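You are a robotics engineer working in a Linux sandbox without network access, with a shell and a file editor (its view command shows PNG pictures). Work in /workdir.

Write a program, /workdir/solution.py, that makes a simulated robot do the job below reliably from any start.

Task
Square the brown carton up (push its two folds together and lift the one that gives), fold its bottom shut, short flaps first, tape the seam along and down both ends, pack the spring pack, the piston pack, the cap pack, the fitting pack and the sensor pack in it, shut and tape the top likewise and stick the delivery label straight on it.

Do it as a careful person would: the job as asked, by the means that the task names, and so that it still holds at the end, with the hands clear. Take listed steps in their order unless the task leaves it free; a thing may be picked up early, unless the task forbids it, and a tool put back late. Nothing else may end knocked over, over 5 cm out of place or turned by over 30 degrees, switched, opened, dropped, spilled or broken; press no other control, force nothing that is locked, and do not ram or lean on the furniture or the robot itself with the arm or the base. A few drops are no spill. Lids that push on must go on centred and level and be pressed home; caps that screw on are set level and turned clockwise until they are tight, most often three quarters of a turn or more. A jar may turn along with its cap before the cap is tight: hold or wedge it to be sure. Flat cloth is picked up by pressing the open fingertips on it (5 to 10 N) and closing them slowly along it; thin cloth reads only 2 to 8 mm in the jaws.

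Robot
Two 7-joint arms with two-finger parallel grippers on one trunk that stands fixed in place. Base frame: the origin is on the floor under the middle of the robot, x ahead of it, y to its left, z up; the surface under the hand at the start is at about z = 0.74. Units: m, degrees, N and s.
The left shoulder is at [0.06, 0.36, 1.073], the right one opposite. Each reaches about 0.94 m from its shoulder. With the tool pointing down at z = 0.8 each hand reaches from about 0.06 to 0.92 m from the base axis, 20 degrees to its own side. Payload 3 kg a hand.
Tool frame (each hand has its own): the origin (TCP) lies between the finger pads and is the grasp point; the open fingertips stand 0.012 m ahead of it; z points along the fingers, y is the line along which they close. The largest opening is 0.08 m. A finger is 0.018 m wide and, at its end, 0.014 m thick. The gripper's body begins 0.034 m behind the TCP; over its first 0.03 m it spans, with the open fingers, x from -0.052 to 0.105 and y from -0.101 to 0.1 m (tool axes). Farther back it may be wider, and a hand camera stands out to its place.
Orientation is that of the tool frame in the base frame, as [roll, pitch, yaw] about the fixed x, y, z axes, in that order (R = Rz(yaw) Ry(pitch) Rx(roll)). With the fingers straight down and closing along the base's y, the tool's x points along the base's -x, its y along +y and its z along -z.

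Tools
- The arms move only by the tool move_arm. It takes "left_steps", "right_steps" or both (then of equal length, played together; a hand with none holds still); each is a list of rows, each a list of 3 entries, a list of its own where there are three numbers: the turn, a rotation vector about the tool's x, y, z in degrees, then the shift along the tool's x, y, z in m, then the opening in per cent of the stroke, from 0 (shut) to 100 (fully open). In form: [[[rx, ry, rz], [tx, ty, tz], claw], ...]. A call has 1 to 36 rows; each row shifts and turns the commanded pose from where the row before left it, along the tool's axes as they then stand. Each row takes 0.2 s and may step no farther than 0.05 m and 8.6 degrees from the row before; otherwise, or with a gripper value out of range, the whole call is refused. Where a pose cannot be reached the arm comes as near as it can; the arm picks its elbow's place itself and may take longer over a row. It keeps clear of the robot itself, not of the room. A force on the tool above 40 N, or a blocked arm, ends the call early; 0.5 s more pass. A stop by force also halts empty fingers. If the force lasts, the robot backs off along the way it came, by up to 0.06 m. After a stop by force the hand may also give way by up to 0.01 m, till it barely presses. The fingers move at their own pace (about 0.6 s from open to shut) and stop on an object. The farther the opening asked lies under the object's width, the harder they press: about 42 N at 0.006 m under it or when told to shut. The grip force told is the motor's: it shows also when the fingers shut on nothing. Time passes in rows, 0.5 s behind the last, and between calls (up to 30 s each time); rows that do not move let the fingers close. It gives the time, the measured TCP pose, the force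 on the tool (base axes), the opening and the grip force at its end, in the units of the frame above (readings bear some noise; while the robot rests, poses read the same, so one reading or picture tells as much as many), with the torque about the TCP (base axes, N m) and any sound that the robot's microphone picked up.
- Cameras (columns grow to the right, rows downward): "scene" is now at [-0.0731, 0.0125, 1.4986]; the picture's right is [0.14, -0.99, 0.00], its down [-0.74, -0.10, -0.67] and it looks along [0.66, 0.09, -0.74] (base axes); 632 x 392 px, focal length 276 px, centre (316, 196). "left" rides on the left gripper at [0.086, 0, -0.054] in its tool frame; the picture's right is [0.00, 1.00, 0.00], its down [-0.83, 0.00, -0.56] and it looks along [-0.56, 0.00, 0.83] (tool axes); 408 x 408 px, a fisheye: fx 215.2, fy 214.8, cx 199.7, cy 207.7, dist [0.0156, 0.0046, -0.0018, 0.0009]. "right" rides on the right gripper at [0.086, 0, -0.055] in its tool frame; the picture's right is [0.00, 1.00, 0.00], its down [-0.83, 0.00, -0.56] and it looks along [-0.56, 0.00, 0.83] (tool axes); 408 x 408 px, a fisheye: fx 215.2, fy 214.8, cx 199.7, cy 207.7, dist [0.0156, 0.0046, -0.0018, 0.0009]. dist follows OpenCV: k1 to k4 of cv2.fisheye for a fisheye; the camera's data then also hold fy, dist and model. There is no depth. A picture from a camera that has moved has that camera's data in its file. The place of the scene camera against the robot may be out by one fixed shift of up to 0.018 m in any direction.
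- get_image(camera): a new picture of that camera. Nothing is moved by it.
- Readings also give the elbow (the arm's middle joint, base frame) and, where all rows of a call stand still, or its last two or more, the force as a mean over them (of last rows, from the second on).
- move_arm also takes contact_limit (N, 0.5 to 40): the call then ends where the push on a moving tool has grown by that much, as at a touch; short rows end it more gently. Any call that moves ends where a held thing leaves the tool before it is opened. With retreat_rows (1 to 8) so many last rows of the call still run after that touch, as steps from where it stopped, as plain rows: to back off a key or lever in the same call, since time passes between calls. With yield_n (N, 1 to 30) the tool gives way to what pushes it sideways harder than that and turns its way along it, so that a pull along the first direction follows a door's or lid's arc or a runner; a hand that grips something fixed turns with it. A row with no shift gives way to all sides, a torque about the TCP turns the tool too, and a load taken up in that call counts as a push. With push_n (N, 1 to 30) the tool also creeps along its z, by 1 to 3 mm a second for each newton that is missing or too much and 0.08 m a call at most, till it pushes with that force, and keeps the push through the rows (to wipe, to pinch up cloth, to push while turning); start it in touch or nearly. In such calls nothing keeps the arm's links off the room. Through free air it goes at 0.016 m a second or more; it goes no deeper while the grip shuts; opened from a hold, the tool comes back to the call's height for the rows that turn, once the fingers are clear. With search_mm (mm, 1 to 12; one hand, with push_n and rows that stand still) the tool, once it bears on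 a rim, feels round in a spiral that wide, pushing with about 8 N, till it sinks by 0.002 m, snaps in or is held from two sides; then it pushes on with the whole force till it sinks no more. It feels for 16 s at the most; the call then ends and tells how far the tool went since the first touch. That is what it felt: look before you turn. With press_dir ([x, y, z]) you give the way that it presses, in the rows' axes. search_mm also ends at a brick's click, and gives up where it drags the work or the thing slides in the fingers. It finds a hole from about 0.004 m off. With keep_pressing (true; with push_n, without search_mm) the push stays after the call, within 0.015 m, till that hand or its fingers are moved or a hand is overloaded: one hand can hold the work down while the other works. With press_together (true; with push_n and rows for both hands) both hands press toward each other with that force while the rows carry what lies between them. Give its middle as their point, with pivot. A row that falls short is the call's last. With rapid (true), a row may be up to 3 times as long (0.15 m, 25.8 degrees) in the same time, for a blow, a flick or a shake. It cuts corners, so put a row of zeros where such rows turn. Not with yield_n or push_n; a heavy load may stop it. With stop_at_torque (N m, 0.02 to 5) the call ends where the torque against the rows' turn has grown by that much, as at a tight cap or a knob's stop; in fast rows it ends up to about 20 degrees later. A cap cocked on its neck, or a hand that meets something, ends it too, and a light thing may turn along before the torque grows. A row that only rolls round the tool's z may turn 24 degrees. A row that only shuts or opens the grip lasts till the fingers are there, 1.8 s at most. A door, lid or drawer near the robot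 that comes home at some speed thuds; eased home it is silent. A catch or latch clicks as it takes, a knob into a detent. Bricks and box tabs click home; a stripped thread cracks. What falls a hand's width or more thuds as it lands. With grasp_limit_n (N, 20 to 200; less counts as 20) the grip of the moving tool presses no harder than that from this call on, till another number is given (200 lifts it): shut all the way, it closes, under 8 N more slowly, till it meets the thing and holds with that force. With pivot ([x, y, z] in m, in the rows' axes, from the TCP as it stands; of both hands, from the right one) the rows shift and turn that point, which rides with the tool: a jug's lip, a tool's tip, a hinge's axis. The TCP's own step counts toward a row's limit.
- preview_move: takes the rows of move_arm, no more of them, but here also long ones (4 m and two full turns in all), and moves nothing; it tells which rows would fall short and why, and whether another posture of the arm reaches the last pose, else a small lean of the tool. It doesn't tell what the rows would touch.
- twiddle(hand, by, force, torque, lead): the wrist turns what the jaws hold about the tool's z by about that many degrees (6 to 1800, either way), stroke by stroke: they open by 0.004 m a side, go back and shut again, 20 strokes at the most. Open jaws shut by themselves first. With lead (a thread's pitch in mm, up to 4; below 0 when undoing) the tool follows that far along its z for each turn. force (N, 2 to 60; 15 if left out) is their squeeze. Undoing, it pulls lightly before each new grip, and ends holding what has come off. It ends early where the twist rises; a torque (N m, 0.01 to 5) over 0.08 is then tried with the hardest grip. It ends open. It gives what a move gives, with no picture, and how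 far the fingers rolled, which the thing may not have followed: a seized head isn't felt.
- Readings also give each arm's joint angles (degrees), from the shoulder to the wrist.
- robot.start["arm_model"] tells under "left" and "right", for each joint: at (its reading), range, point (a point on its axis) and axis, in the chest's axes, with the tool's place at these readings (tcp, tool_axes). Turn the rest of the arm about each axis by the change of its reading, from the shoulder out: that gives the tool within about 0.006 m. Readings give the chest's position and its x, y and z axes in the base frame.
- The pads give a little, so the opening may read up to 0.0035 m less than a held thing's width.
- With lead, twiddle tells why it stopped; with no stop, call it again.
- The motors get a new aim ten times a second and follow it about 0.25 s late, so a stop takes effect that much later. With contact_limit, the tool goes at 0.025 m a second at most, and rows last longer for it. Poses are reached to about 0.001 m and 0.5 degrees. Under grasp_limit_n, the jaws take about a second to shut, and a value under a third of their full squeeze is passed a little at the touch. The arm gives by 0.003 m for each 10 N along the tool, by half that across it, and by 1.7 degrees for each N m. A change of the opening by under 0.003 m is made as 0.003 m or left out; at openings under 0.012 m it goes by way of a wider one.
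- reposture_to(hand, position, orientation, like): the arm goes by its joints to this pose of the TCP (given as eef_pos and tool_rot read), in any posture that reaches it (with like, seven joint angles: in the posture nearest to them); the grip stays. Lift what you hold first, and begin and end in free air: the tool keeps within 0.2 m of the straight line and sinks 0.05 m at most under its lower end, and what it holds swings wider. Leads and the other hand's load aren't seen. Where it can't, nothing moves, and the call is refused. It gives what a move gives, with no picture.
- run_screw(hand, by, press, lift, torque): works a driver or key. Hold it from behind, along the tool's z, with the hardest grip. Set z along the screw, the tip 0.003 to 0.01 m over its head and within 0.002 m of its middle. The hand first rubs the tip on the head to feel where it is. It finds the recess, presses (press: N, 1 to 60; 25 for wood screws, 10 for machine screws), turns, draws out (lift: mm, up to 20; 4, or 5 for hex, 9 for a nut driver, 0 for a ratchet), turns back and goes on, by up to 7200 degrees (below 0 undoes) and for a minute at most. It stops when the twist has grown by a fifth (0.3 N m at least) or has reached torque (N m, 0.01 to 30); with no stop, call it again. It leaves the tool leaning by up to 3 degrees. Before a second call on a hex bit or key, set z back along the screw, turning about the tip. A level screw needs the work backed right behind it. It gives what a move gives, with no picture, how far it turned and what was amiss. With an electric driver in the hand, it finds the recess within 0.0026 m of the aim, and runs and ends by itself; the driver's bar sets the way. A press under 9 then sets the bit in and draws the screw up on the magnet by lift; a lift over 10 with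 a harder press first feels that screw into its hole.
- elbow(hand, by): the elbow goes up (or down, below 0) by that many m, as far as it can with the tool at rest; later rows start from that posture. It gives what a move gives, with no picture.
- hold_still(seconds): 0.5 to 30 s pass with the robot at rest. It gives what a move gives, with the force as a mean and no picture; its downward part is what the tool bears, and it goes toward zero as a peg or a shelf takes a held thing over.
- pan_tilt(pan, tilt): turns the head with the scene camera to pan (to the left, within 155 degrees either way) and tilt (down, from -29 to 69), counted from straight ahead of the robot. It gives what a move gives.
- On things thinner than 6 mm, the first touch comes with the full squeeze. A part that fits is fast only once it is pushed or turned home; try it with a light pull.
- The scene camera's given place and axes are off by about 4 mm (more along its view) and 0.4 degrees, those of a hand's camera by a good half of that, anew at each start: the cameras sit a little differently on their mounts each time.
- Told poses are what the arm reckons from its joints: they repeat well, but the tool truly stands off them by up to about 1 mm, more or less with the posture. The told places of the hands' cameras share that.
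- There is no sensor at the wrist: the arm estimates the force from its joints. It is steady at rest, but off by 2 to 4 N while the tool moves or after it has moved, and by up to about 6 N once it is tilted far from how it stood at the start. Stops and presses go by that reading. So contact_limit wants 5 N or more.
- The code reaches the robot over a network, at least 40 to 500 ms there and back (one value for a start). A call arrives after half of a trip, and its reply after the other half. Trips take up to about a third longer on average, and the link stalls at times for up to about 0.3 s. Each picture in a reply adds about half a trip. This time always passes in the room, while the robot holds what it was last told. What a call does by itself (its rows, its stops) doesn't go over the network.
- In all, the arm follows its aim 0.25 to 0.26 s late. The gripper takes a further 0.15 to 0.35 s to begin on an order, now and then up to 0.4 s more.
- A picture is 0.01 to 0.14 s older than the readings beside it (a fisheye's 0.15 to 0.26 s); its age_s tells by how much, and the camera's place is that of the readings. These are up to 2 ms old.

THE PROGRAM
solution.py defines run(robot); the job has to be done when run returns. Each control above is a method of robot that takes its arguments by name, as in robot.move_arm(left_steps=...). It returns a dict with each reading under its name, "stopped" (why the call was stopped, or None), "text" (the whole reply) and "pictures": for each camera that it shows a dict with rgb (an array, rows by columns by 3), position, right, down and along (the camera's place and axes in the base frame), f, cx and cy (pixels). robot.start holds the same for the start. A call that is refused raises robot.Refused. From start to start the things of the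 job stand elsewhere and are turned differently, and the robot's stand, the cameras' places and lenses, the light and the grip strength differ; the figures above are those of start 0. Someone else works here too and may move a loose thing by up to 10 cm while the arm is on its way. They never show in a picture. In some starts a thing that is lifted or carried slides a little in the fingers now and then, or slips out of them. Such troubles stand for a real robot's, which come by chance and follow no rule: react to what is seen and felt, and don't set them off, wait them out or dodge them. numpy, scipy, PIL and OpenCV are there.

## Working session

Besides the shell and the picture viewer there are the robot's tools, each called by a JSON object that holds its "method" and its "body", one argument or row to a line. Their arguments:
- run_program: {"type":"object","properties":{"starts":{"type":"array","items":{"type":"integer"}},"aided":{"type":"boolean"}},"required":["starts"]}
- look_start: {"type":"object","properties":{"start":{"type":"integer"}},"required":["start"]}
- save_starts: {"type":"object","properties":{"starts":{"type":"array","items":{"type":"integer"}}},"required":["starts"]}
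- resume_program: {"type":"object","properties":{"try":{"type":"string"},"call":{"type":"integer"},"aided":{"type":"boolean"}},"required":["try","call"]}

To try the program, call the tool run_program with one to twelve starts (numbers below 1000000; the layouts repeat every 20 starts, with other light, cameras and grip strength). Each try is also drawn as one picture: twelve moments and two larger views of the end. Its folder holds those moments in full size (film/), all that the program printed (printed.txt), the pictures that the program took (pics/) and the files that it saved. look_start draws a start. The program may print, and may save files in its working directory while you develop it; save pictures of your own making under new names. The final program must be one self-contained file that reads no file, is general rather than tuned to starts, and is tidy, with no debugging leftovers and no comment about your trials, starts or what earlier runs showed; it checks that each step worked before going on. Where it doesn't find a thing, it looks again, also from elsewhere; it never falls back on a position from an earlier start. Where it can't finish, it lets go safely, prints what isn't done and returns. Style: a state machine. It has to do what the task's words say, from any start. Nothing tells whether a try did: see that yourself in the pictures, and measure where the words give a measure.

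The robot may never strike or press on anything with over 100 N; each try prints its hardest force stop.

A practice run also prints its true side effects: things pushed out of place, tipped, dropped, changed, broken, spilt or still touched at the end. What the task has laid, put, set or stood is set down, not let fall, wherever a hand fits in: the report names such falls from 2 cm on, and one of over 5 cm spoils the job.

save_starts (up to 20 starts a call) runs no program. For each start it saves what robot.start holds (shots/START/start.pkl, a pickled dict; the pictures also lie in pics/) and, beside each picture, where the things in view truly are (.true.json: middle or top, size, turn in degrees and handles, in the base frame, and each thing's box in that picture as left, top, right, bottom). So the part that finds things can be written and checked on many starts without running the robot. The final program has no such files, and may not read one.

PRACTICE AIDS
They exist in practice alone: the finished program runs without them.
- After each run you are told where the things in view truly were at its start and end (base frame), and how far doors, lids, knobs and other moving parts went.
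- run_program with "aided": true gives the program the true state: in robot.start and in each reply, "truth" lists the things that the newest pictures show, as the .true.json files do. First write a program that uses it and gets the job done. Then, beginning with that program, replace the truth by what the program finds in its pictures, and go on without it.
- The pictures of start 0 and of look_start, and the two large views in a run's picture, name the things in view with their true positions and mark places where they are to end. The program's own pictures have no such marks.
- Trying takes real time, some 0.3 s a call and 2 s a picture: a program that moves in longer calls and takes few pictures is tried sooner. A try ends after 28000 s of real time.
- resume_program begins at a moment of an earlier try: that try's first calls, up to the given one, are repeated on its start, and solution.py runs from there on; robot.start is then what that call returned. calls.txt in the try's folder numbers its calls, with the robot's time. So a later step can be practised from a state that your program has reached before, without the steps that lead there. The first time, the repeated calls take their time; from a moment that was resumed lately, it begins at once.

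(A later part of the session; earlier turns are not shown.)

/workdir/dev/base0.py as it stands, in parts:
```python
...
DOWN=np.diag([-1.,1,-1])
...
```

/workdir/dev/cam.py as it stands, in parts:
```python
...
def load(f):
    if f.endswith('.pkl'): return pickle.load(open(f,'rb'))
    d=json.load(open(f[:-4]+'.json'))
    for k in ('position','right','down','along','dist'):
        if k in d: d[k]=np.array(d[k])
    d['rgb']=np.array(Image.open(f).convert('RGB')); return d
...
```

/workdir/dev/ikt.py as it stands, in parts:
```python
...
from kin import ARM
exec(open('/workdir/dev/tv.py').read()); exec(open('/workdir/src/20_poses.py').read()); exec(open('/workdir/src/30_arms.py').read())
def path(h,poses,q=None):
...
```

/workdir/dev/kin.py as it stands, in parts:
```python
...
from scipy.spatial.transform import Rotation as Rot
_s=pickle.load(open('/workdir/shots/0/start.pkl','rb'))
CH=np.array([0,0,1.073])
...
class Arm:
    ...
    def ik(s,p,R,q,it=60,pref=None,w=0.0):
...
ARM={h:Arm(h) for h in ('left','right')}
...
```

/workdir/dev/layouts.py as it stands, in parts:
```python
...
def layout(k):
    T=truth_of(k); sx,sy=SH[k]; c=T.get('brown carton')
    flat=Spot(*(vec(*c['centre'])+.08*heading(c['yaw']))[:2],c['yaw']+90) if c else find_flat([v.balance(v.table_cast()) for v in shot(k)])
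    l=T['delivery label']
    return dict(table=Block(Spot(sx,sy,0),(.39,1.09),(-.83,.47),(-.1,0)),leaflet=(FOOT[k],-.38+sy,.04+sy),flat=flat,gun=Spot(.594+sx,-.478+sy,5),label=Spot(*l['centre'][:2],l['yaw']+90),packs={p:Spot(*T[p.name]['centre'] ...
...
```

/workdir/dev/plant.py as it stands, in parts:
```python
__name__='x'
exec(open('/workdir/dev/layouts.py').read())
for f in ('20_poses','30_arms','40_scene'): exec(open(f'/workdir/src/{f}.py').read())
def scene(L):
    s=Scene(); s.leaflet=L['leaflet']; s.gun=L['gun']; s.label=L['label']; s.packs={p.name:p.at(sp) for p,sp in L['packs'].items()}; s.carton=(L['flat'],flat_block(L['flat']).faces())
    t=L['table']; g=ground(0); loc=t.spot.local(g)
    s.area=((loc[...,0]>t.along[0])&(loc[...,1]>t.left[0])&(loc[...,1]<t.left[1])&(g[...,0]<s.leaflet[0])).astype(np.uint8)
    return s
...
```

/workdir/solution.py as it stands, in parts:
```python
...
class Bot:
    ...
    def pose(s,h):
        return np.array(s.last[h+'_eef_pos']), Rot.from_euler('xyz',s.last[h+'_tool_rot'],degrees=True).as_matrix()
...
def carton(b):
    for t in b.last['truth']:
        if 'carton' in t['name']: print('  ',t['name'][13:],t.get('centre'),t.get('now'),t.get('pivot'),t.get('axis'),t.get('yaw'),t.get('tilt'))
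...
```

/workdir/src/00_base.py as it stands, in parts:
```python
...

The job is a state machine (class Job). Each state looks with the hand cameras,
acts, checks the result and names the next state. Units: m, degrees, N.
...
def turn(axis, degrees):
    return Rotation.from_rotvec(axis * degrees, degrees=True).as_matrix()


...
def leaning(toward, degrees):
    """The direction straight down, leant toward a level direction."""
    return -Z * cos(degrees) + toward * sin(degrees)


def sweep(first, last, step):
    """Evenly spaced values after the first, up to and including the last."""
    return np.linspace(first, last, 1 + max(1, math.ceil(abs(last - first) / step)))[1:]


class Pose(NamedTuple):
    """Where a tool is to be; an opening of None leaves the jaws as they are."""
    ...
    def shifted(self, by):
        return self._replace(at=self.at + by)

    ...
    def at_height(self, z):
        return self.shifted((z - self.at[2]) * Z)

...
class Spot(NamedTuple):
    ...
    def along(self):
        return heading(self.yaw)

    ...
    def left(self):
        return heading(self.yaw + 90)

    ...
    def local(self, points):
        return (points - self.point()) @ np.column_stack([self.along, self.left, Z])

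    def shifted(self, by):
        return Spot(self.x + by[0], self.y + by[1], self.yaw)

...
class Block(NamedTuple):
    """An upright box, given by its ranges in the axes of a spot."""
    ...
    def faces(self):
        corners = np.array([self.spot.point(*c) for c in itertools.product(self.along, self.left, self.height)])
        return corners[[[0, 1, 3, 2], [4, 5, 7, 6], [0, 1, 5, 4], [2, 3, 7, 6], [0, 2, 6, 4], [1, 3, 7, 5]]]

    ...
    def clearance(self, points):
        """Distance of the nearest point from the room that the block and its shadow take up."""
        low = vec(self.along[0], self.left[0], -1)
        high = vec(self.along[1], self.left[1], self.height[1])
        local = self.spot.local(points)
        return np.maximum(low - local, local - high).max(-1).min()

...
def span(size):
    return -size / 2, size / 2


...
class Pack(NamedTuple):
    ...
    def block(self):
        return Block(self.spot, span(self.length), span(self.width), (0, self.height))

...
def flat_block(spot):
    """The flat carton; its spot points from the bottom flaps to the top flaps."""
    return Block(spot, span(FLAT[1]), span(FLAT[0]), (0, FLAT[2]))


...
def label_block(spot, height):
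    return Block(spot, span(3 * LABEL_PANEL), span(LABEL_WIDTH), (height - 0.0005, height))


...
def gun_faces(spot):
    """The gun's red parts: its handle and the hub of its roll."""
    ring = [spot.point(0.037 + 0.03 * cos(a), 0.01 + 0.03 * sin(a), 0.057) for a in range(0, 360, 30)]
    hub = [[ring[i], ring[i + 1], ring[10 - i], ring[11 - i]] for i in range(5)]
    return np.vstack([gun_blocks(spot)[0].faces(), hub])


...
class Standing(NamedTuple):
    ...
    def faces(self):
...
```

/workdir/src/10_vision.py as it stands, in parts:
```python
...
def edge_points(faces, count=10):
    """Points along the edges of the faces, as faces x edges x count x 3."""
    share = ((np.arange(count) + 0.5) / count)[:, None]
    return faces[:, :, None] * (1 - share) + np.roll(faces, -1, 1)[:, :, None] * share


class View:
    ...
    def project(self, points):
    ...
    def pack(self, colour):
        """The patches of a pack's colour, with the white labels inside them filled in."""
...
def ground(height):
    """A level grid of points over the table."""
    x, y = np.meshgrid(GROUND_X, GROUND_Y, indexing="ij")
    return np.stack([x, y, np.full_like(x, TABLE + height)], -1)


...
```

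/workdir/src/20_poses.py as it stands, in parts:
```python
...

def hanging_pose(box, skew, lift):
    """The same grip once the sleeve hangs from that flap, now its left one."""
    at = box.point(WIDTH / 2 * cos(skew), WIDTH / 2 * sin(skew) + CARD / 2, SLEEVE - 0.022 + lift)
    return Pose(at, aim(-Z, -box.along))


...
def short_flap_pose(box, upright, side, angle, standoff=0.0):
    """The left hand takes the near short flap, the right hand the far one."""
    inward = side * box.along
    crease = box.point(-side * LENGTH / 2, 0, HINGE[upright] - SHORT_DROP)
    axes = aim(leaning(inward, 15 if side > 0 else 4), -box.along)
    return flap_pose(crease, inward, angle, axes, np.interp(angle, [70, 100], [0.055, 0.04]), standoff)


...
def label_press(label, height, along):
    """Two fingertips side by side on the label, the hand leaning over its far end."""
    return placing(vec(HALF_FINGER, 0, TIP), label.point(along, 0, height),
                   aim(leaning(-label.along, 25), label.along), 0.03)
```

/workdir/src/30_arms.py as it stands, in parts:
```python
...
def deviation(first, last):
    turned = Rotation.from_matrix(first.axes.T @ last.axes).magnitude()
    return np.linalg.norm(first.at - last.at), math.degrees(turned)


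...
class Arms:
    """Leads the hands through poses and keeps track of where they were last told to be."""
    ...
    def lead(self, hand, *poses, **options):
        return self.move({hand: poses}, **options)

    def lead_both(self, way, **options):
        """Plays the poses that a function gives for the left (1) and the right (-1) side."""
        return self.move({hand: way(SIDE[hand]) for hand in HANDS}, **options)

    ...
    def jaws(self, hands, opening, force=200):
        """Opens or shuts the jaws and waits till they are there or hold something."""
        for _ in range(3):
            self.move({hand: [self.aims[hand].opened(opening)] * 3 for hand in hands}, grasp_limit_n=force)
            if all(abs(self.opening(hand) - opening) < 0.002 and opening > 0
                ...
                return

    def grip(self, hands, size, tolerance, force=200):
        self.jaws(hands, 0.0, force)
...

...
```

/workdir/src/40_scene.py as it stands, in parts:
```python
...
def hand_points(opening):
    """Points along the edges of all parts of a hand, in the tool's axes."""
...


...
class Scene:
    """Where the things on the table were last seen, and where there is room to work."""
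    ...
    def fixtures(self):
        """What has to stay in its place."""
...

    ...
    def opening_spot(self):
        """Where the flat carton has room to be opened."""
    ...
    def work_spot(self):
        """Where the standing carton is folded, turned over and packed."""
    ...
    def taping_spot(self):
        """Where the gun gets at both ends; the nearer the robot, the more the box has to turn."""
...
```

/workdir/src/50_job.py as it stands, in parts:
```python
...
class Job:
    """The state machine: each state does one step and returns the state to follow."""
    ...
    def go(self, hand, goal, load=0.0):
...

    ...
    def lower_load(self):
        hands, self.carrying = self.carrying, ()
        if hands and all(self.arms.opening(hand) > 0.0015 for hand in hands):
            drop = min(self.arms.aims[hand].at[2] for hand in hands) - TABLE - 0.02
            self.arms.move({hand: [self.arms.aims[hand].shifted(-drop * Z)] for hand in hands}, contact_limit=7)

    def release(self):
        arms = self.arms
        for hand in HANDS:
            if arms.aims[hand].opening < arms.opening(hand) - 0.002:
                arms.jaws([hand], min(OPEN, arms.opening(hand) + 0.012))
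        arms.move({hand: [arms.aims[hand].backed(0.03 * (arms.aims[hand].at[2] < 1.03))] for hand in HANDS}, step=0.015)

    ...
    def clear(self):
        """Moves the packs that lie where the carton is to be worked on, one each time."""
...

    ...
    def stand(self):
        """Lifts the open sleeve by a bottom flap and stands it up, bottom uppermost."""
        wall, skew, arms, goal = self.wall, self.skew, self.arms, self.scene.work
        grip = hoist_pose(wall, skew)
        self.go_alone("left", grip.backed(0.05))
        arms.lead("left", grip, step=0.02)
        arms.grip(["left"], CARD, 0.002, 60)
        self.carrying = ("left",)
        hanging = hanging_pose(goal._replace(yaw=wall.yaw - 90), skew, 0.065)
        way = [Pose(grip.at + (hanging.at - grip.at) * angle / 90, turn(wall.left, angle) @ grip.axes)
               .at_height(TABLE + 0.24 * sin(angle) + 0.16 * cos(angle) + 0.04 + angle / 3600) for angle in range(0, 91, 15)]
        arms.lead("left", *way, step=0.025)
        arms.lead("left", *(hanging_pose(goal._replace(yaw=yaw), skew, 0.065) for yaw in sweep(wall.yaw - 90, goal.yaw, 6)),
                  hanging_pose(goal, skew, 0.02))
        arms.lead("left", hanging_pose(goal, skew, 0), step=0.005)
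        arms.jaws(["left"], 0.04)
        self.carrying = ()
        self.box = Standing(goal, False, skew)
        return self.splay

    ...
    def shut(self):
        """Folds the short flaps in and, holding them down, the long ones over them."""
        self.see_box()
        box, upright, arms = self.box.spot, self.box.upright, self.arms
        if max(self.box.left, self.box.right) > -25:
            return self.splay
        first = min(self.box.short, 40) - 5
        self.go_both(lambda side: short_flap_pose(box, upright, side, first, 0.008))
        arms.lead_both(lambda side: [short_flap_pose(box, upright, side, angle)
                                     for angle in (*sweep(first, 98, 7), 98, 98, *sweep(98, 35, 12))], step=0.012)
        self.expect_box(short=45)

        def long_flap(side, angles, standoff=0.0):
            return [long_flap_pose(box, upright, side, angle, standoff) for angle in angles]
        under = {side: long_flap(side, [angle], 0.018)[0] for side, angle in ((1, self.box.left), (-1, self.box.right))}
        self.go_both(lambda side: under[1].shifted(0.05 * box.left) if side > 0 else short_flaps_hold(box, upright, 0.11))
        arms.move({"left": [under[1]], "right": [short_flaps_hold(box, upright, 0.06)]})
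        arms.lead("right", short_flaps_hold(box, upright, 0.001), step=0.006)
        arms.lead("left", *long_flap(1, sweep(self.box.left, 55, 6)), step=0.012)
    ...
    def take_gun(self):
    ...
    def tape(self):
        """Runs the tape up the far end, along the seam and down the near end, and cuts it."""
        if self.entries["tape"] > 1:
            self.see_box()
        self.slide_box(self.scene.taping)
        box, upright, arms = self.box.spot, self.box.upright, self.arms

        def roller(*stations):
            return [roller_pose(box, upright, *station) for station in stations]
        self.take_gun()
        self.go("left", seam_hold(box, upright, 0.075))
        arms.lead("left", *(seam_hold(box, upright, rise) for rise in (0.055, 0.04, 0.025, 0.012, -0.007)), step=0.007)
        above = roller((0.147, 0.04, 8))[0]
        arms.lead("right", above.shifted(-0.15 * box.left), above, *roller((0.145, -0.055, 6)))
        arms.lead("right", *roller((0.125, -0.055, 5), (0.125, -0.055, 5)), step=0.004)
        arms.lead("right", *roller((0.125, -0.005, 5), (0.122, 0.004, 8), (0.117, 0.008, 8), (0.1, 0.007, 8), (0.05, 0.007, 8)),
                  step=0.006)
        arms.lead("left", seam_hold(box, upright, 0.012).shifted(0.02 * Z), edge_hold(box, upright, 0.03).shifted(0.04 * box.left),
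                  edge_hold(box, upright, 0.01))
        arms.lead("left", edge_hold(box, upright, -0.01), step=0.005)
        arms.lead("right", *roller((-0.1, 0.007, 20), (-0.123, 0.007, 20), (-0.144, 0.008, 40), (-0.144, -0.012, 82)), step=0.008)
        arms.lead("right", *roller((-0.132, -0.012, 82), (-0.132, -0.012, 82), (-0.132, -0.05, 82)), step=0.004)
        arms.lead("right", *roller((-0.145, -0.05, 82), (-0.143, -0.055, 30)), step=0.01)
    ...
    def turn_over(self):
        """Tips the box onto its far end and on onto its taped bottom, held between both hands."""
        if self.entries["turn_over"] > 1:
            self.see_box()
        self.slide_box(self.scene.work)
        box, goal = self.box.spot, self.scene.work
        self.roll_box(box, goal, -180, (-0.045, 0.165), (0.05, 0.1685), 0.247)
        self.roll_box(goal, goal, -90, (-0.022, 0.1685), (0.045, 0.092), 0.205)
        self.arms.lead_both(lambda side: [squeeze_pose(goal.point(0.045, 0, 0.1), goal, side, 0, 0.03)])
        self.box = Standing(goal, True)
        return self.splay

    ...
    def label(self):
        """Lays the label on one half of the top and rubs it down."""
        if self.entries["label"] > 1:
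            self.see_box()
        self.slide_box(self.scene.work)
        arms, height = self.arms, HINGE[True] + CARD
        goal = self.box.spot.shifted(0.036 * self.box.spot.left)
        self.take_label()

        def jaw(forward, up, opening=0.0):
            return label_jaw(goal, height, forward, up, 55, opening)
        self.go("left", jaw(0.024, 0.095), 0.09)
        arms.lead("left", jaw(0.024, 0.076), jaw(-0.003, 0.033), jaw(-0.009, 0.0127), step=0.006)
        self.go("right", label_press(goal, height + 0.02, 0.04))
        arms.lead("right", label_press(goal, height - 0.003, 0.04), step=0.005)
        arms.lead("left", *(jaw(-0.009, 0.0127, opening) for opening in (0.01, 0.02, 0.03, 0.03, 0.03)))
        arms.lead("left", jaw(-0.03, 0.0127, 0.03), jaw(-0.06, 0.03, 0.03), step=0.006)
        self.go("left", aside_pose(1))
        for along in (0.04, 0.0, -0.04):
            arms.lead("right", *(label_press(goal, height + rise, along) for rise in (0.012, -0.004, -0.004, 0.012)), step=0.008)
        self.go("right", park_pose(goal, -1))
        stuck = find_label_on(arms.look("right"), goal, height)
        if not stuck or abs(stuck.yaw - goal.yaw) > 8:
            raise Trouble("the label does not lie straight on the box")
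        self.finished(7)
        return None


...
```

```bash
cd /workdir; grep -h -o "|[^|]*out of reach[^|]*|" -r runs/*/log.txt | cut -c1-400 | head -3; grep -h "out of reach" runs/036_start13/log.txt | cut -c300-1200
cat > dev/overlay.py <<'EOF'


# ======================================================= development overlay
import base64, builtins, pickle, sys, time, traceback
np.set_printoptions(linewidth=250, suppress=True, precision=4)
_log = open('log.txt', 'w', buffering=1)
_st = dict(n=0, t0=time.time(), job=None, tr={})
def log(*a): builtins.print(*a, file=_log)
def print(*a):
    log('!!!!', *a); builtins.print(f"[{_st['n']}]", ' '.join(map(str, a))[:150])
def _plain(o):
    if isinstance(o, tuple) and hasattr(o, '_fields'): return ('@', type(o).__name__, [_plain(x) for x in o])
    if isinstance(o, (tuple, list)): return type(o)(_plain(x) for x in o)
    if type(o) is dict: return {k: _plain(v) for k, v in o.items()}
    return o
def _rich(o):
    if isinstance(o, tuple) and len(o) == 3 and isinstance(o[0], str) and o[0] == '@': return globals()[o[1]](*[_rich(x) for x in o[2]])
    if isinstance(o, (tuple, list)): return type(o)(_rich(x) for x in o)
    if type(o) is dict: return {k: _rich(v) for k, v in o.items()}
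    return o
def _f(v, k=1, d=0): return '(' + ','.join('%.*f' % (d, x * k) for x in v) + ')'
def _truth(r):
    out = []
    for t in r.get('truth') or []:
        n = t['name'].replace('brown carton', 'C').replace(' flap', '').replace(' pack', '').replace('bottom', 'B').replace('top', 'T').replace(' ', '_')
        if 'now' in t: v, s = vec(t['now']) / 1.5, '%.0f' % t['now']
        else: v, s = vec(*[x * 700 for x in t.get('centre', (0, 0, 0))], t.get('yaw') or 0, t.get('tilt') or 0), _f(t.get('centre', ()), 1000) + 'y%.0f' % (t.get('yaw') or 0) + ('t%.0f' % t['tilt'] if t.get('tilt') else '')
        if n not in _st['tr'] or abs(v - _st['tr'][n]).max() > 1:
            _st['tr'][n] = v; out.append(n + '=' + s)
    return ' '.join(out)
_KNOWN = None
class Proxy:
    def __init__(s, robot): s._r = robot; s.start = robot.start; s.Refused = robot.Refused
    def __getattr__(s, name):
        def call(**kw):
            fr = [f for f in traceback.extract_stack() if f.name not in ('call', '<lambda>', '<genexpr>', 'move', 'play', 'lead', 'lead_both', 'run', '_run', 'state', 'wrapped') and 'solution' in f.filename]
            where = '>'.join(f.name for f in fr[1:]) + ':%d' % fr[0].lineno if fr else ''
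            _st['n'] += 1
            try: r = getattr(s._r, name)(**kw)
            except s.Refused as e: log(_st['n'], name, where, 'REFUSED', e); raise
            line = '%d %.0fs %s %s' % (_st['n'], r.get('time_s', -1), '' if name == 'move_arm' else name + ' ' + kw.get('camera', ''), where)
            job = _st['job']
            for h in HANDS:
                if h + '_steps' in kw or kw.get('hand') == h:
                    p = Pose(vec(*r[h + '_eef_pos']), Rotation.from_euler('xyz', r[h + '_tool_rot'], degrees=True).as_matrix())
                    d = deviation(job.arms.aims[h], p); q = vec(*r[h + '_joint angles'])
                    m = np.minimum(q - vec(-164, -99, -164, 6, -164, -33, -209), vec(164, 99, 164, 174, 164, 179, 119) - q)
                    line += ' %s%s' % (h[0].upper(), _f(p.at, 1000))
                    if np.linalg.norm(r[h + '_ft_force']) > 3.5: line += 'F' + _f(r[h + '_ft_force'])
                    if d[0] > .002 or d[1] > 1.5: line += ' miss%.0f/%.0f' % (d[0] * 1000, d[1])
                    if r[h + '_gripper_force'] > 5: line += ' o%.1f/%.0fN' % (r[h + '_opening'] * 1000, r[h + '_gripper_force'])
                    if m.min() < 6 or d[0] > .012: line += ' q' + _f(q)
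            if r.get('stopped'): line += ' STOP ' + r['stopped'][:110]
            extra = {k: v for k, v in r.items() if k not in s.start and k not in ('truth', 'pictures') and 'mean' not in k}
            if extra: line += ' ' + str(extra)[:220]
            log(line, _truth(r))
            return r
        return call
def _draw(tag, views, faces):
    ims = []
    for view in views[-4:]:
        im = cv2.resize(np.clip(view.picture['rgb'] * 1.25 * (0.6 + 0.4 * view.free[..., None]), 0, 255).astype(np.uint8), None, fx=1.5, fy=1.5, interpolation=cv2.INTER_CUBIC)
        for f in faces:
            for o in view.project(np.concatenate([f[:, :, None], edge_points(f, 6)], 2)).reshape(len(f), -1, 2):
                cv2.polylines(im, [np.round((o * 1.5 + .25) * 16).astype(np.int32)], True, (0, 255, 255), 1, cv2.LINE_AA, 4)
        ims.append(im[:560])
    cv2.imwrite('f%03d_%s.jpg' % (_st['n'], tag), np.hstack(ims)[..., ::-1])
def _wrap(owner, name, after):
    get, put = (owner.get, owner.__setitem__) if isinstance(owner, dict) else (lambda n: getattr(owner, n), lambda n, v: setattr(owner, n, v))
    inner = get(name)
    def wrapped(*a, **k):
        r = inner(*a, **k); after(r, *a, **k); return r
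    put(name, wrapped)
def _sp(s): return 'None' if s is None else '(%.0f,%.0f)y%.1f' % (s.x * 1000, s.y * 1000, s.yaw)
G = globals()
_wrap(G, 'find_carton', lambda r, views, faces, *a: (log('   SEE carton', _sp(r[0]), _f(r[1], 1, 1), 'q%.2f' % r[2]), _draw('carton', views, [faces(r[0], *r[1])])))
_wrap(G, 'find_pack', lambda r, views, ways, *a: (log('   SEE', ways[0].name, _sp(r and r.spot), r and r.height), len(views) == 1 and _draw('pack', views, [r.block().faces()] if r else [])))
_wrap(G, 'find_gun', lambda r, views, *a: (log('   SEE gun', _sp(r)), len(views) == 1 and _draw('gun', views, [gun_faces(r)] if r else [])))
_wrap(G, 'find_label', lambda r, views, *a: (log('   SEE label', _sp(r)), len(views) == 1 and _draw('label', views, [label_block(r, FEEDER[2]).faces()] if r else [])))
_wrap(G, 'find_label_on', lambda r, views, g, h: (log('   SEE stuck label', _sp(r), 'goal', _sp(g)), _draw('stuck', views, [label_block(r, h).faces()] if r else [])))
_wrap(G, 'find_packed', lambda r, view, pack, box, top: (log('   SEE packed', pack.name, r is not None and _f(r, 1000)), _draw('inside', [view], [])))
_wrap(G, 'tape_cover', lambda r, views, *a: (log('   SEE tape', _f(r, 1, 2)), _draw('tape', views, [])))
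_wrap(Scene, 'survey', lambda r, s, views: (log('   SURVEY', r, s.leaflet and _f(s.leaflet, 1000), *[_sp(x) for x in (s.opening, s.work, s.taping)]), s.gun and s.label and _draw('survey', views, [p.block().faces() for p in s.packs.values() if p.spot] + [s.carton[1], gun_faces(s.gun), label_block(s.label, FEEDER[2]).faces()])))
def _keep(views, arms, *hands):
    for h, v in zip(hands, views):
        pic = dict(v.picture, rgb=cv2.imencode('.png', v.picture['rgb'])[1])
        pickle.dump((pic, _plain([arms.pose(h), arms.pose(HANDS[1 - HANDS.index(h)])]), arms.casts[h]), open('v%03d%s.pkl' % (_st['n'], h[0]), 'wb'))
_wrap(Arms, 'look', _keep)
class Halt(BaseException): pass
def shot(name):
    r = _st['job'].arms.robot.get_image(camera='scene')
    cv2.imwrite('f%03d_%s.jpg' % (_st['n'], name), cv2.resize(r['pictures']['scene']['rgb'], None, fx=2, fy=2, interpolation=cv2.INTER_CUBIC)[..., ::-1])
def _state(name):
    inner = getattr(Job, name)
    def state(job):
        log('==== %s (call %d, real %.0f s)' % (name, _st['n'], time.time() - _st['t0']))
        if HALT and HALT(name, job): raise Halt
        d = dict(state=name, n=_st['n'], job={k: v for k, v in vars(job).items() if k not in ('arms', 'scene')}, scene=vars(job.scene),
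                 arms={k: v for k, v in vars(job.arms).items() if k not in ('robot', 'reading')})
        pickle.dump(_plain(d), open('snap%03d.pkl' % _st['n'], 'wb'))
        try: return inner(job)
        except Trouble:
            shot('trouble'); _st['troubles'] = _st.get('troubles', 0) + 1
            if _st['troubles'] > MAX_TROUBLE: print('HALT', sys.exc_info()[1]); raise Halt
            raise
    state.__name__ = name
    setattr(Job, name, state)
for _n in STATES: _state(_n)
def run(robot):
    job = _st['job'] = Job(Proxy(robot)); first = job.survey
    if RESUME:
        d = _rich(pickle.loads(base64.b64decode(RESUME)))
        vars(job).update(d['job']); vars(job.scene).update(d['scene']); vars(job.arms).update(d['arms'])
        job.entries.clear(); first = getattr(job, d['state']); _st['n'] = d['n']
    try: job.run(first)
    except Halt: print('halted')
    except Exception: print(traceback.format_exc()[-150:]); log(traceback.format_exc())
    print('real %.0f s' % (time.time() - _st['t0']))
EOF
cat > build <<'EOF'
#!/usr/bin/env python3
"""./build final | ./build [resume=RUN:CALL] [halt=EXPR] [trouble=N] [extra=FILE]"""
import sys,glob,base64,re
src='\n\n'.join(open(f).read().strip('\n')+'\n' for f in sorted(glob.glob('/workdir/src/*.py')))
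if 'final' not in sys.argv:
    o=dict(a.split('=',1) for a in sys.argv[1:]); res=''
    if 'resume' in o:
        r,c=o['resume'].split(':'); d,=glob.glob(f'/workdir/runs/{r}*'); res=base64.b64encode(open(f'{d}/snap{int(c):03d}.pkl','rb').read()).decode()
    states=sorted(set(re.findall(r'(?:return|else) self\.(\w+)(?= if|\n)',src[src.index('class Job'):]))&set(re.findall(r'    def (\w+)\(self\):',src))|{'survey'})
    src+=f"\n\nSTATES={states}\nMAX_TROUBLE={o.get('trouble',3)}\nHALT={'lambda name,job: '+o['halt'] if 'halt' in o else None}\nRESUME='{res}'\n"+open('/workdir/dev/overlay.py').read()
    if 'extra' in o: src+=open(o['extra']).read()
    print(states)
compile(src,'solution.py','exec'); open('/workdir/solution.py','w').write(src)
EOF
chmod +x build; ./build halt="name=='splay' and job.box.upright"; python3 -m pyflakes solution.py 2>&1 | head; python3 dev/plant.py v/b.png 3 11 1
```

```text
| right hand out of reach, approached as far as the arm can: row 8 (row 8: the arm is stretched; short by 0.039 m and 0.0 degrees) |
t_elbow: [0.378, 0.2899, 1.092] | left hand out of reach, approached as far as the arm can: row 12 (row 12: the arm is stretched; short by 0
['align', 'clear', 'crack', 'label', 'pack', 'shut', 'splay', 'square', 'stand', 'survey', 'tape', 'turn_over']
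python3.13: No module named pyflakes
3 [ 0.63 -0.21  0.  ] [ 0.64 -0.12  0.  ] [ 0.64 -0.2  17.  ] [0.015 0.01  0.015] 0.4s spr (180, 0) DRAG l sen [-0.09  0.  ] sen (270, 0) | 3.0s
11 [ 0.59 -0.29  0.  ] [ 0.58 -0.18  0.  ] [ 0.6 -0.2 21. ] [0.015 0.01  0.015] 0.0s spr (0, 0) DRAG l cap [-0.04  0.  ] cap (180, 0) DRAG r fit [-0.03 -0.02] fit (90, 40) | 6.7s
1 [ 0.63 -0.26  0.  ] [ 0.64 -0.12  0.  ] [ 0.64 -0.2  17.  ] [0.015 0.01  0.015] 0.3s spr (180, 0) fit (180, 0) DRAG l cap [-0.08 -0.03] cap (0, 0) DRAG r sen [-0.06 -0.02] sen (90, 40) | 9.4s
```

```bash
cd /workdir
cat > dev/mock.py <<'EOF'
import sys,traceback; sys.path.insert(0,'/workdir/dev')
from kin import ARM
__name__='x'
exec(open('/workdir/dev/layouts.py').read())
for f in ('20_poses','30_arms','40_scene','50_job'): exec(compile(open(f'/workdir/src/{f}.py').read(),f,'exec'))
class Mock:
    class Refused(Exception): pass
    def __init__(s):
        s.start=pickle.load(open('/workdir/shots/0/start.pkl','rb')); s.r={k:v for k,v in s.start.items()}; s.t=0; s.n=0
        s.q={h:ARM[h].q0 for h in HANDS}; s.p={h:Pose(vec(*s.r[h+'_eef_pos']),DOWN,.08) for h in HANDS}
    def where(s): return '>'.join(f'{f.name}:{f.lineno}' for f in traceback.extract_stack() if f.filename=='50_job' and f.name not in('run','<lambda>'))
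    def move_arm(s,**k):
        s.n+=1; N=max(len(k.get(h+'_steps',[])) for h in HANDS); assert 0<N<=36; s.t+=.2*N+.8; bad={}; hh=1
        for i in range(N):
          for h in HANDS:
            if h+'_steps' not in k: continue
            r,t,o=k[h+'_steps'][i]; assert np.linalg.norm(r)<8.6 and np.linalg.norm(t)<.05,(r,t,s.where())
            p=s.p[h]; p=s.p[h]=Pose(p.at+p.axes@t,p.axes@turn(vec(*r),1),o*.0008)
            A=ARM[h]; q,e=A.ik(p.at,p.axes,s.q[h],2,w=.5,pref=A.q0); q,e=A.ik(p.at,p.axes,q,12); s.q[h]=q
            if e>.003: bad[h]=(round(e,3),np.round(p.at,2),np.round(q))
          P=[hand_points(round(s.p[h].opening,2))@s.p[h].axes.T+s.p[h].at for h in HANDS]
          if np.linalg.norm(s.p['left'].at-s.p['right'].at)<.35: hh=min(hh,cKDTree(P[0]).query(P[1])[0].min())
          for h,pts in zip(HANDS,P):
            c=clearance(pts,job.scene.fixtures()[:2]+job.scene.fixtures()[5:]) if job.scene.gun else 1
            if min(c,pts[:,2].min()-TABLE+.001)<0: bad['hit'+h]=round(c,3),round(pts[:,2].min(),3)
        if hh<.015: bad['hands']=round(hh,3)
        if bad: print('  ',s.where(),bad)
        for h in HANDS:
            p=s.p[h]; s.r.update({h+'_eef_pos':p.at,h+'_tool_rot':Rotation.from_matrix(p.axes).as_euler('xyz',degrees=True),h+'_opening':p.opening if p.opening>0 or not job.has_gun else .022,h+'_joint angles':s.q[h],h+'_gripper_force':20,h+'_ft_force':(0,SIDE[h]*20,0) if 'roll_box' in s.where() else (0,0,0)})
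        s.r['stopped']='touch' if 'press' in s.where() and 'contact_limit' in k else None
        return dict(s.r)
    def hold_still(s,seconds): s.t+=seconds; return dict(s.r)
    def reposture_to(s,hand,**k):
        print('   ease',hand,s.where(),np.round(s.q[hand])); p=s.p[hand]; s.q[hand]=ARM[hand].ik(p.at,p.axes,ARM[hand].q0)[0]; s.t+=3; s.r[hand+'_joint angles']=s.q[hand]; return dict(s.r)
from scipy.spatial import cKDTree
pics=[0]
def look(s,*h): pics[0]+=len(h); return [None]*len(h)
Arms.look=look; Arms.grip=lambda s,h,*a: s.jaws(h,0.0)
find_carton=lambda v,f,g,a,sp:(g,a,1); find_gun=lambda v,g:g; find_label=lambda v,a,g:g; find_label_on=lambda v,g,h:g; tape_cover=lambda *a:[1]
find_packed=lambda v,p,b,t:vec({'p':-.05,'c':.015}.get(p.name[0],-.09),-.02,t)
Scene.find_packs=lambda s,v,n:list(n)
def survey(s,v):
    s.leaflet=L['leaflet']; s.gun=L['gun']; s.label=L['label']; s.packs={p.name:p.at(sp) for p,sp in L['packs'].items()}; s.carton=(L['flat'],flat_block(L['flat']).faces())
    t=L['table']; g=ground(0); loc=t.spot.local(g)
    s.area=((loc[...,0]>t.along[0])&(loc[...,1]>t.left[0])&(loc[...,1]<t.left[1])&(g[...,0]<s.leaflet[0])).astype(np.uint8)
    s.opening,s.work,s.taping=s.opening_spot(),s.work_spot(),s.taping_spot(); return True
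Scene.survey=survey
for k in map(int,sys.argv[1:]):
    L=layout(k); m=Mock(); job=Job(m); pics[0]=0; print('LAYOUT',k); job.run(job.survey); print('sim',round(m.t),'calls',m.n,'pics',pics[0])
EOF
python3 dev/mock.py 13 2>&1 | tail -40 | cut -c1-250
```

```text
LAYOUT 13
   align:228>press:183 {'hitright': (np.float64(0.262), np.float64(0.738))}
   align:229 {'hitright': (np.float64(0.217), np.float64(0.738))}
   stand:284 {'left': (np.float64(0.044), array([ 0.66, -0.2 ,  1.04]), array([ 43.,  56.,  -0.,  37.,   0.,  83., -47.]))}
   stand:285 {'left': (np.float64(0.015), array([ 0.66, -0.16,  1.04]), array([ 41.,  54.,   0.,  40.,  -0.,  85., -19.]))}
   shut:332 {'hands': np.float64(0.003)}
   shut:342 {'hands': np.float64(0.014)}
   tape:411 {'right': (np.float64(0.007), array([ 0.78, -0.25,  1.15]), array([-26.,  74.,  76.,  33.,   4., 104.,  83.]))}
   shut:332 {'hands': np.float64(0.003)}
   shut:342 {'hands': np.float64(0.014)}
   ease left shut:350>see_box:112>see_carton:90 [-60.  25. 101. 131. -20.  24. -14.]
   tape:411 {'right': (np.float64(0.017), array([ 0.8 , -0.28,  1.07]), array([-28.,  79.,  71.,  33.,   5., 103.,  76.]))}
   label:563>take_label:552 {'hitleft': (np.float64(-0.001), np.float64(0.806))}
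   label:569>go:46 {'hands': np.float64(0.004)}
   label:570 {'hands': np.float64(0.003)}
   label:571 {'hands': np.float64(0.003)}
   label:572 {'hands': np.float64(0.004)}
The job is done.
sim 720 calls 244 pics 62
```

```bash
cd /workdir; python3 - <<'EOF'
p='src/50_job.py'; s=open(p).read()
a=s.index('        hanging = hanging_pose(goal._replace'); b=s.index('        arms.jaws(["left"], 0.04)')
s=s[:a]+'''        standing = hanging_pose(goal, skew)
        way = [Pose(grip.at + (standing.at - grip.at) * angle / 90, turn(wall.left, angle) @ grip.axes)
               .at_height(TABLE + 0.24 * sin(angle) + 0.16 * cos(angle) + 0.045) for angle in range(0, 91, 15)]
        arms.lead("left", *way, standing.shifted(0.045 * Z), standing.shifted(0.02 * Z), step=0.025)
        arms.lead("left", standing, step=0.005)
'''+s[b:]
s=s.replace('''        arms.lead_both(lambda side: [short_flap_pose(box, upright, side, angle)
                                     for angle in (*sweep(first, 98, 7), 98, 98, *sweep(98, 35, 12))], step=0.012)
''','''        for hand in HANDS:
            angles = *sweep(first, 98, 7), 98, 98, *sweep(98, 0, 14)
            arms.lead(hand, *(short_flap_pose(box, upright, SIDE[hand], angle) for angle in angles), step=0.015)
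''')
s=s.replace('''        self.take_gun()
        self.go("left", seam_hold''','''        self.take_gun()
        beside = roller((0.0, 0.04, 8))[0].shifted(-0.2 * box.left)
        arms.lead("right", beside)
        self.go("left", seam_hold''')
s=s.replace('''        above = roller((0.147, 0.04, 8))[0]
        arms.lead("right", above.shifted(-0.15 * box.left), above, *roller((0.145, -0.055, 6)))
''','''        arms.lead("right", *roller((0.1, 0.04, 8), (0.147, 0.03, 8), (0.145, -0.055, 6)), step=0.03)
''')
s=s.replace("label_press(goal, height + 0.02, 0.04)","label_press(goal, height + 0.02, 0.046)").replace("label_press(goal, height - 0.003, 0.04)","label_press(goal, height - 0.003, 0.046)")
open(p,'w').write(s)
p='src/20_poses.py'; s=open(p).read()
s=s.replace("def hanging_pose(box, skew, lift):","def hanging_pose(box, skew):").replace("SLEEVE - 0.022 + lift)","SLEEVE - 0.022)")
s=s.replace("aim(leaning(-label.along, 25), label.along), 0.03)","aim(leaning(-label.along, 38), label.along), 0.03)")
open(p,'w').write(s)
p='dev/mock.py'; s=open(p).read()
s=s.replace("        if hh<.015","          if job.done==6 and 'slide' not in s.where():\n            c=Block(job.box.spot,span(.247),span(.167),(0,.107)).clearance(np.vstack(P))\n            if c<.002: bad['box']=round(c,3)\n        if hh<.015").replace("print('  ',s.where(),bad)","print('  ',s.where(),str(bad).replace('np.float64',''))")
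open(p,'w').write(s)
EOF
python3 dev/mock.py 1 7 2>&1 | cut -c1-250 > /tmp/m1.txt & python3 dev/mock.py 11 4 2>&1 | cut -c1-250 > /tmp/m2.txt; wait; cat /tmp/m1.txt /tmp/m2.txt | grep -v "'hitright': ((0.[123]"
```

```text
LAYOUT 1
   clear:216>make_room:198>drag:167>go_alone:54>go_both:50 {'right': ((0.025), array([ 0.8 , -0.02,  0.91]), array([ 17.,  85.,  73.,  16., -77.,  84., -58.]))}
   clear:216>make_room:198>drag:171>press:179 {'right': ((0.02), array([ 0.8 , -0.02,  0.8 ]), array([ 17.,  94.,  70.,  16., -77.,  74., -57.]))}
   clear:216>make_room:198>drag:171>press:180 {'right': ((0.017), array([ 0.8 , -0.02,  0.77]), array([ 18.,  94.,  57.,  16., -64.,  70., -57.]))}
   clear:216>make_room:198>drag:171>press:183 {'right': ((0.016), array([ 0.8 , -0.02,  0.77]), array([ 18.,  94.,  55.,  16., -62.,  70., -58.]))}
   clear:216>make_room:198>drag:172 {'right': ((0.086), array([ 0.74, -0.04,  0.77]), array([ 18.,  94.,  57.,  16., -64.,  76., -57.]))}
   clear:216>make_room:198>drag:174 {'right': ((0.094), array([ 0.74, -0.04,  0.9 ]), array([ 17.,  85.,  78.,  16., -82.,  90., -57.]))}
   clear:216>make_room:193>restage:154>pick:138>go_alone:54>go_both:50 {'right': ((0.311), array([ 0.5, -0.5,  1.1]), array([-29.,  63., 103.,  16., -90., 143.,  -8.]))}
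   clear:216>make_room:193>restage:154>pick:138>go_alone:54>go_both:50 {'right': ((0.311), array([ 0.5, -0.5,  1.1]), array([-29.,  63., 103.,  16., -90., 143.,  -8.]))}
   align:222>see_flat:99>see_carton:88>go_both:50 {'right': ((0.222), array([ 0.65, -0.42,  1.1 ]), array([-26.,  75., 131.,  16., -90., 122., -65.]))}
   ease right align:222>see_flat:99>see_carton:90 [-26.  75. 131.  16. -90. 122. -65.]
   shut:329>go_both:50 {'right': ((0.009), array([ 0.79, -0.12,  0.98]), array([ 18.,  76.,   1.,   7.,   0., 101.,  18.]))}
   shut:332 {'right': ((0.022), array([ 0.77, -0.12,  0.99]), array([ 14.,  78.,  76.,   7., -73., 105.,  21.]))}
   shut:338>go_both:50 {'right': ((0.226), array([ 0.64, -0.1 ,  1.02]), array([  6.,  83., 130.,   7., -84., 109., 107.]))}
   shut:339 {'right': ((0.234), array([ 0.64, -0.1 ,  0.97]), array([  6.,  87., 130.,   7., -84., 106., 104.]))}
   shut:340 {'right': ((0.236), array([ 0.64, -0.1 ,  0.91]), array([  6.,  93., 129.,   7., -84., 102., 100.]))}
   shut:341 {'hands': (0.014)}
   shut:342 {'right': ((0.241), array([ 0.64, -0.17,  0.98]), array([ -0.,  87., 131.,   7., -84., 111., 100.]))}
   shut:345 {'right': ((0.191), array([ 0.69, -0.26,  0.94]), array([-10.,  91., 132.,   7., -84., 111.,  90.]))}
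   shut:346 {'right': ((0.194), array([ 0.69, -0.16,  0.94]), array([ -0.,  91., 132.,   7., -84., 104.,  97.]))}
   shut:348 {'right': ((0.191), array([ 0.69, -0.21,  0.98]), array([ -4.,  87., 133.,   7., -84., 110.,  97.]))}
   shut:349>see_box:112>see_carton:88>go_both:50 {'right': ((0.331), array([ 0.57, -0.27,  1.1 ]), array([ -7.,  68., 121.,   7., -86., 126., -55.]))}
   ease right shut:349>see_box:112>see_carton:90 [ -7.  68. 121.   7. -86. 126. -55.]
   tape:427>is_taped:436>go_alone:54>go_both:50 {'left': ((0.042), array([ 0.75, -0.1 ,  1.11]), array([ 22.,  57.,  22.,  31.,   0.,  83., -69.]))}
   turn_over:444>slide_box:361>go_both:50 {'left': ((0.012), array([ 0.72, -0.1 ,  1.11]), array([ 25.,  57.,  19.,  29.,  -1.,  88., -62.]))}
   shut:329>go_both:50 {'right': ((0.019), array([ 0.79, -0.12,  0.9 ]), array([18., 82.,  0.,  7.,  1., 96., 18.]))}
   shut:332 {'right': ((0.033), array([ 0.77, -0.12,  0.91]), array([ 22.,  85., -75.,   7.,  75., 100.,  15.]))}
   shut:338>go_both:50 {'right': ((0.241), array([ 0.64, -0.1 ,  0.94]), array([ 10.,  81.,  -8.,   7.,  51., 104.,  92.]))}
   shut:339 {'right': ((0.259), array([ 0.64, -0.1 ,  0.89]), array([ 10.,  81.,  17.,   7.,  25., 100.,  93.]))}
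   shut:340 {'right': ((0.313), array([ 0.64, -0.1 ,  0.83]), array([ 15.,  81., -68.,   7., 108.,  98.,  90.]))}
   shut:341 {'hands': (0.014)}
   shut:342 {'right': ((0.261), array([ 0.64, -0.17,  0.9 ]), array([  4.,  81.,   5.,   7.,  37., 105.,  88.]))}
   shut:345 {'right': ((0.205), array([ 0.68, -0.26,  0.86]), array([ -3.,  85., -36.,   7.,  79., 106.,  79.]))}
   shut:346 {'right': ((0.21), array([ 0.68, -0.16,  0.86]), array([  6.,  85., -29.,   7.,  74.,  98.,  86.]))}
   shut:348 {'right': ((0.196), array([ 0.68, -0.21,  0.91]), array([  0.,  85.,  -9.,   7.,  54., 105.,  87.]))}
   shut:349>see_box:112>see_carton:88>go_both:50 {'right': ((0.331), array([ 0.57, -0.27,  1.1 ]), array([  1.,  63., -59.,   7.,  87., 126., -62.]))}
   ease left shut:349>see_box:112>see_carton:90 [-63.  24.  96. 128.  -9.  27. -30.]
   ease right shut:349>see_box:112>see_carton:90 [  1.  63. -59.   7.  87. 126. -62.]
   tape:427>is_taped:436>go_alone:54>go_both:50 {'left': ((0.02), array([ 0.75, -0.1 ,  1.03]), array([ 23.,  63.,  21.,  31.,   0.,  79., -71.]))}
   label:560>slide_box:361>go_both:50 {'left': ((0.013), array([ 0.74, -0.1 ,  1.03]), array([ 22.,  59.,  21.,  39.,   0.,  77., -69.]))}
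   label:563>take_label:552 {'hitleft': ((-0.001), (0.806))}
   label:569>go:46 {'right': ((0.022), array([ 0.69, -0.08,  0.88]), array([  12.,   65.,   16.,   44.,   -0.,  107., -155.])), 'hands': (0.009)}
   label:570 {'right': ((0.014), array([ 0.69, -0.08,  0.86]), array([  15.,   73.,   16.,   32.,   -1.,  111., -156.])), 'box': (-0.003), 'hands': (0.013)}
   label:571 {'box': (-0.003)}
   label:572 {'box': (-0.003)}
   label:573>go:46 {'box': (-0.003)}
   label:575 {'right': ((0.009), array([ 0.68, -0.08,  0.87]), array([  14.,   71.,   17.,   35.,   -1.,  111., -155.])), 'box': (-0.004)}
   label:575 {'box': (-0.001)}
   label:575 {'box': (-0.001)}
The job is done.
sim 817 calls 282 pics 70
LAYOUT 7
   shut:341 {'hands': (0.014)}
   ease left shut:349>see_box:112>see_carton:90 [-56.  16. 100. 130.  -6.  22. -20.]
   shut:341 {'hands': (0.014)}
   ease left shut:349>see_box:112>see_carton:90 [-55.  20.  98. 129. -14.  23. -15.]
   label:563>take_label:552 {'hitleft': ((-0.001), (0.806))}
   label:569>go:46 {'hands': (0.009)}
   label:570 {'box': (-0.003), 'hands': (0.013)}
   label:571 {'box': (-0.003)}
   label:572 {'box': (-0.003)}
   label:573>go:46 {'box': (-0.003)}
   label:575 {'box': (-0.004)}
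   label:575 {'box': (-0.001)}
   label:575 {'box': (-0.001)}
The job is done.
sim 776 calls 256 pics 64
LAYOUT 11
   clear:216>make_room:193>restage:154>pick:145 {'left': ((0.005), array([ 0.79, -0.14,  0.77]), array([  38.,   89.,   -9.,   30.,  -22.,   28., -132.]))}
   clear:216>make_room:193>restage:154>pick:147 {'left': ((0.003), array([ 0.79, -0.14,  0.77]), array([  42.,   90.,  -21.,   30.,   -6.,   27., -137.]))}
   shut:341 {'hands': (0.014)}
   shut:341 {'hands': (0.014)}
   ease left shut:349>see_box:112>see_carton:90 [-60.  25. 101. 131. -20.  24. -14.]
   label:563>take_label:552 {'hitleft': ((-0.001), (0.806))}
   label:569>go:46 {'hands': (0.009)}
   label:570 {'box': (-0.003), 'hands': (0.013)}
   label:571 {'box': (-0.003)}
   label:572 {'box': (-0.003)}
   label:573>go:46 {'box': (-0.003)}
   label:575 {'box': (-0.004)}
   label:575 {'box': (-0.001)}
   label:575 {'box': (-0.001)}
The job is done.
sim 785 calls 271 pics 68
LAYOUT 4
   ease left splay:293>see_box:112>see_carton:90 [-36. -11.  73. 127.  48.  33. -61.]
   shut:341 {'hands': (0.014)}
   shut:341 {'hands': (0.014)}
   ease left shut:349>see_box:112>see_carton:90 [-59.  23.  99. 130. -15.  24. -17.]
   label:563>take_label:552 {'hitleft': ((-0.001), (0.806))}
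   label:569>go:46 {'hands': (0.009)}
   label:570 {'box': (-0.003), 'hands': (0.013)}
   label:571 {'box': (-0.003)}
   label:572 {'box': (-0.003)}
   label:573>go:46 {'box': (-0.003)}
   label:575 {'box': (-0.004)}
   label:575 {'box': (-0.001)}
   label:575 {'box': (-0.001)}
The job is done.
sim 749 calls 243 pics 60
```

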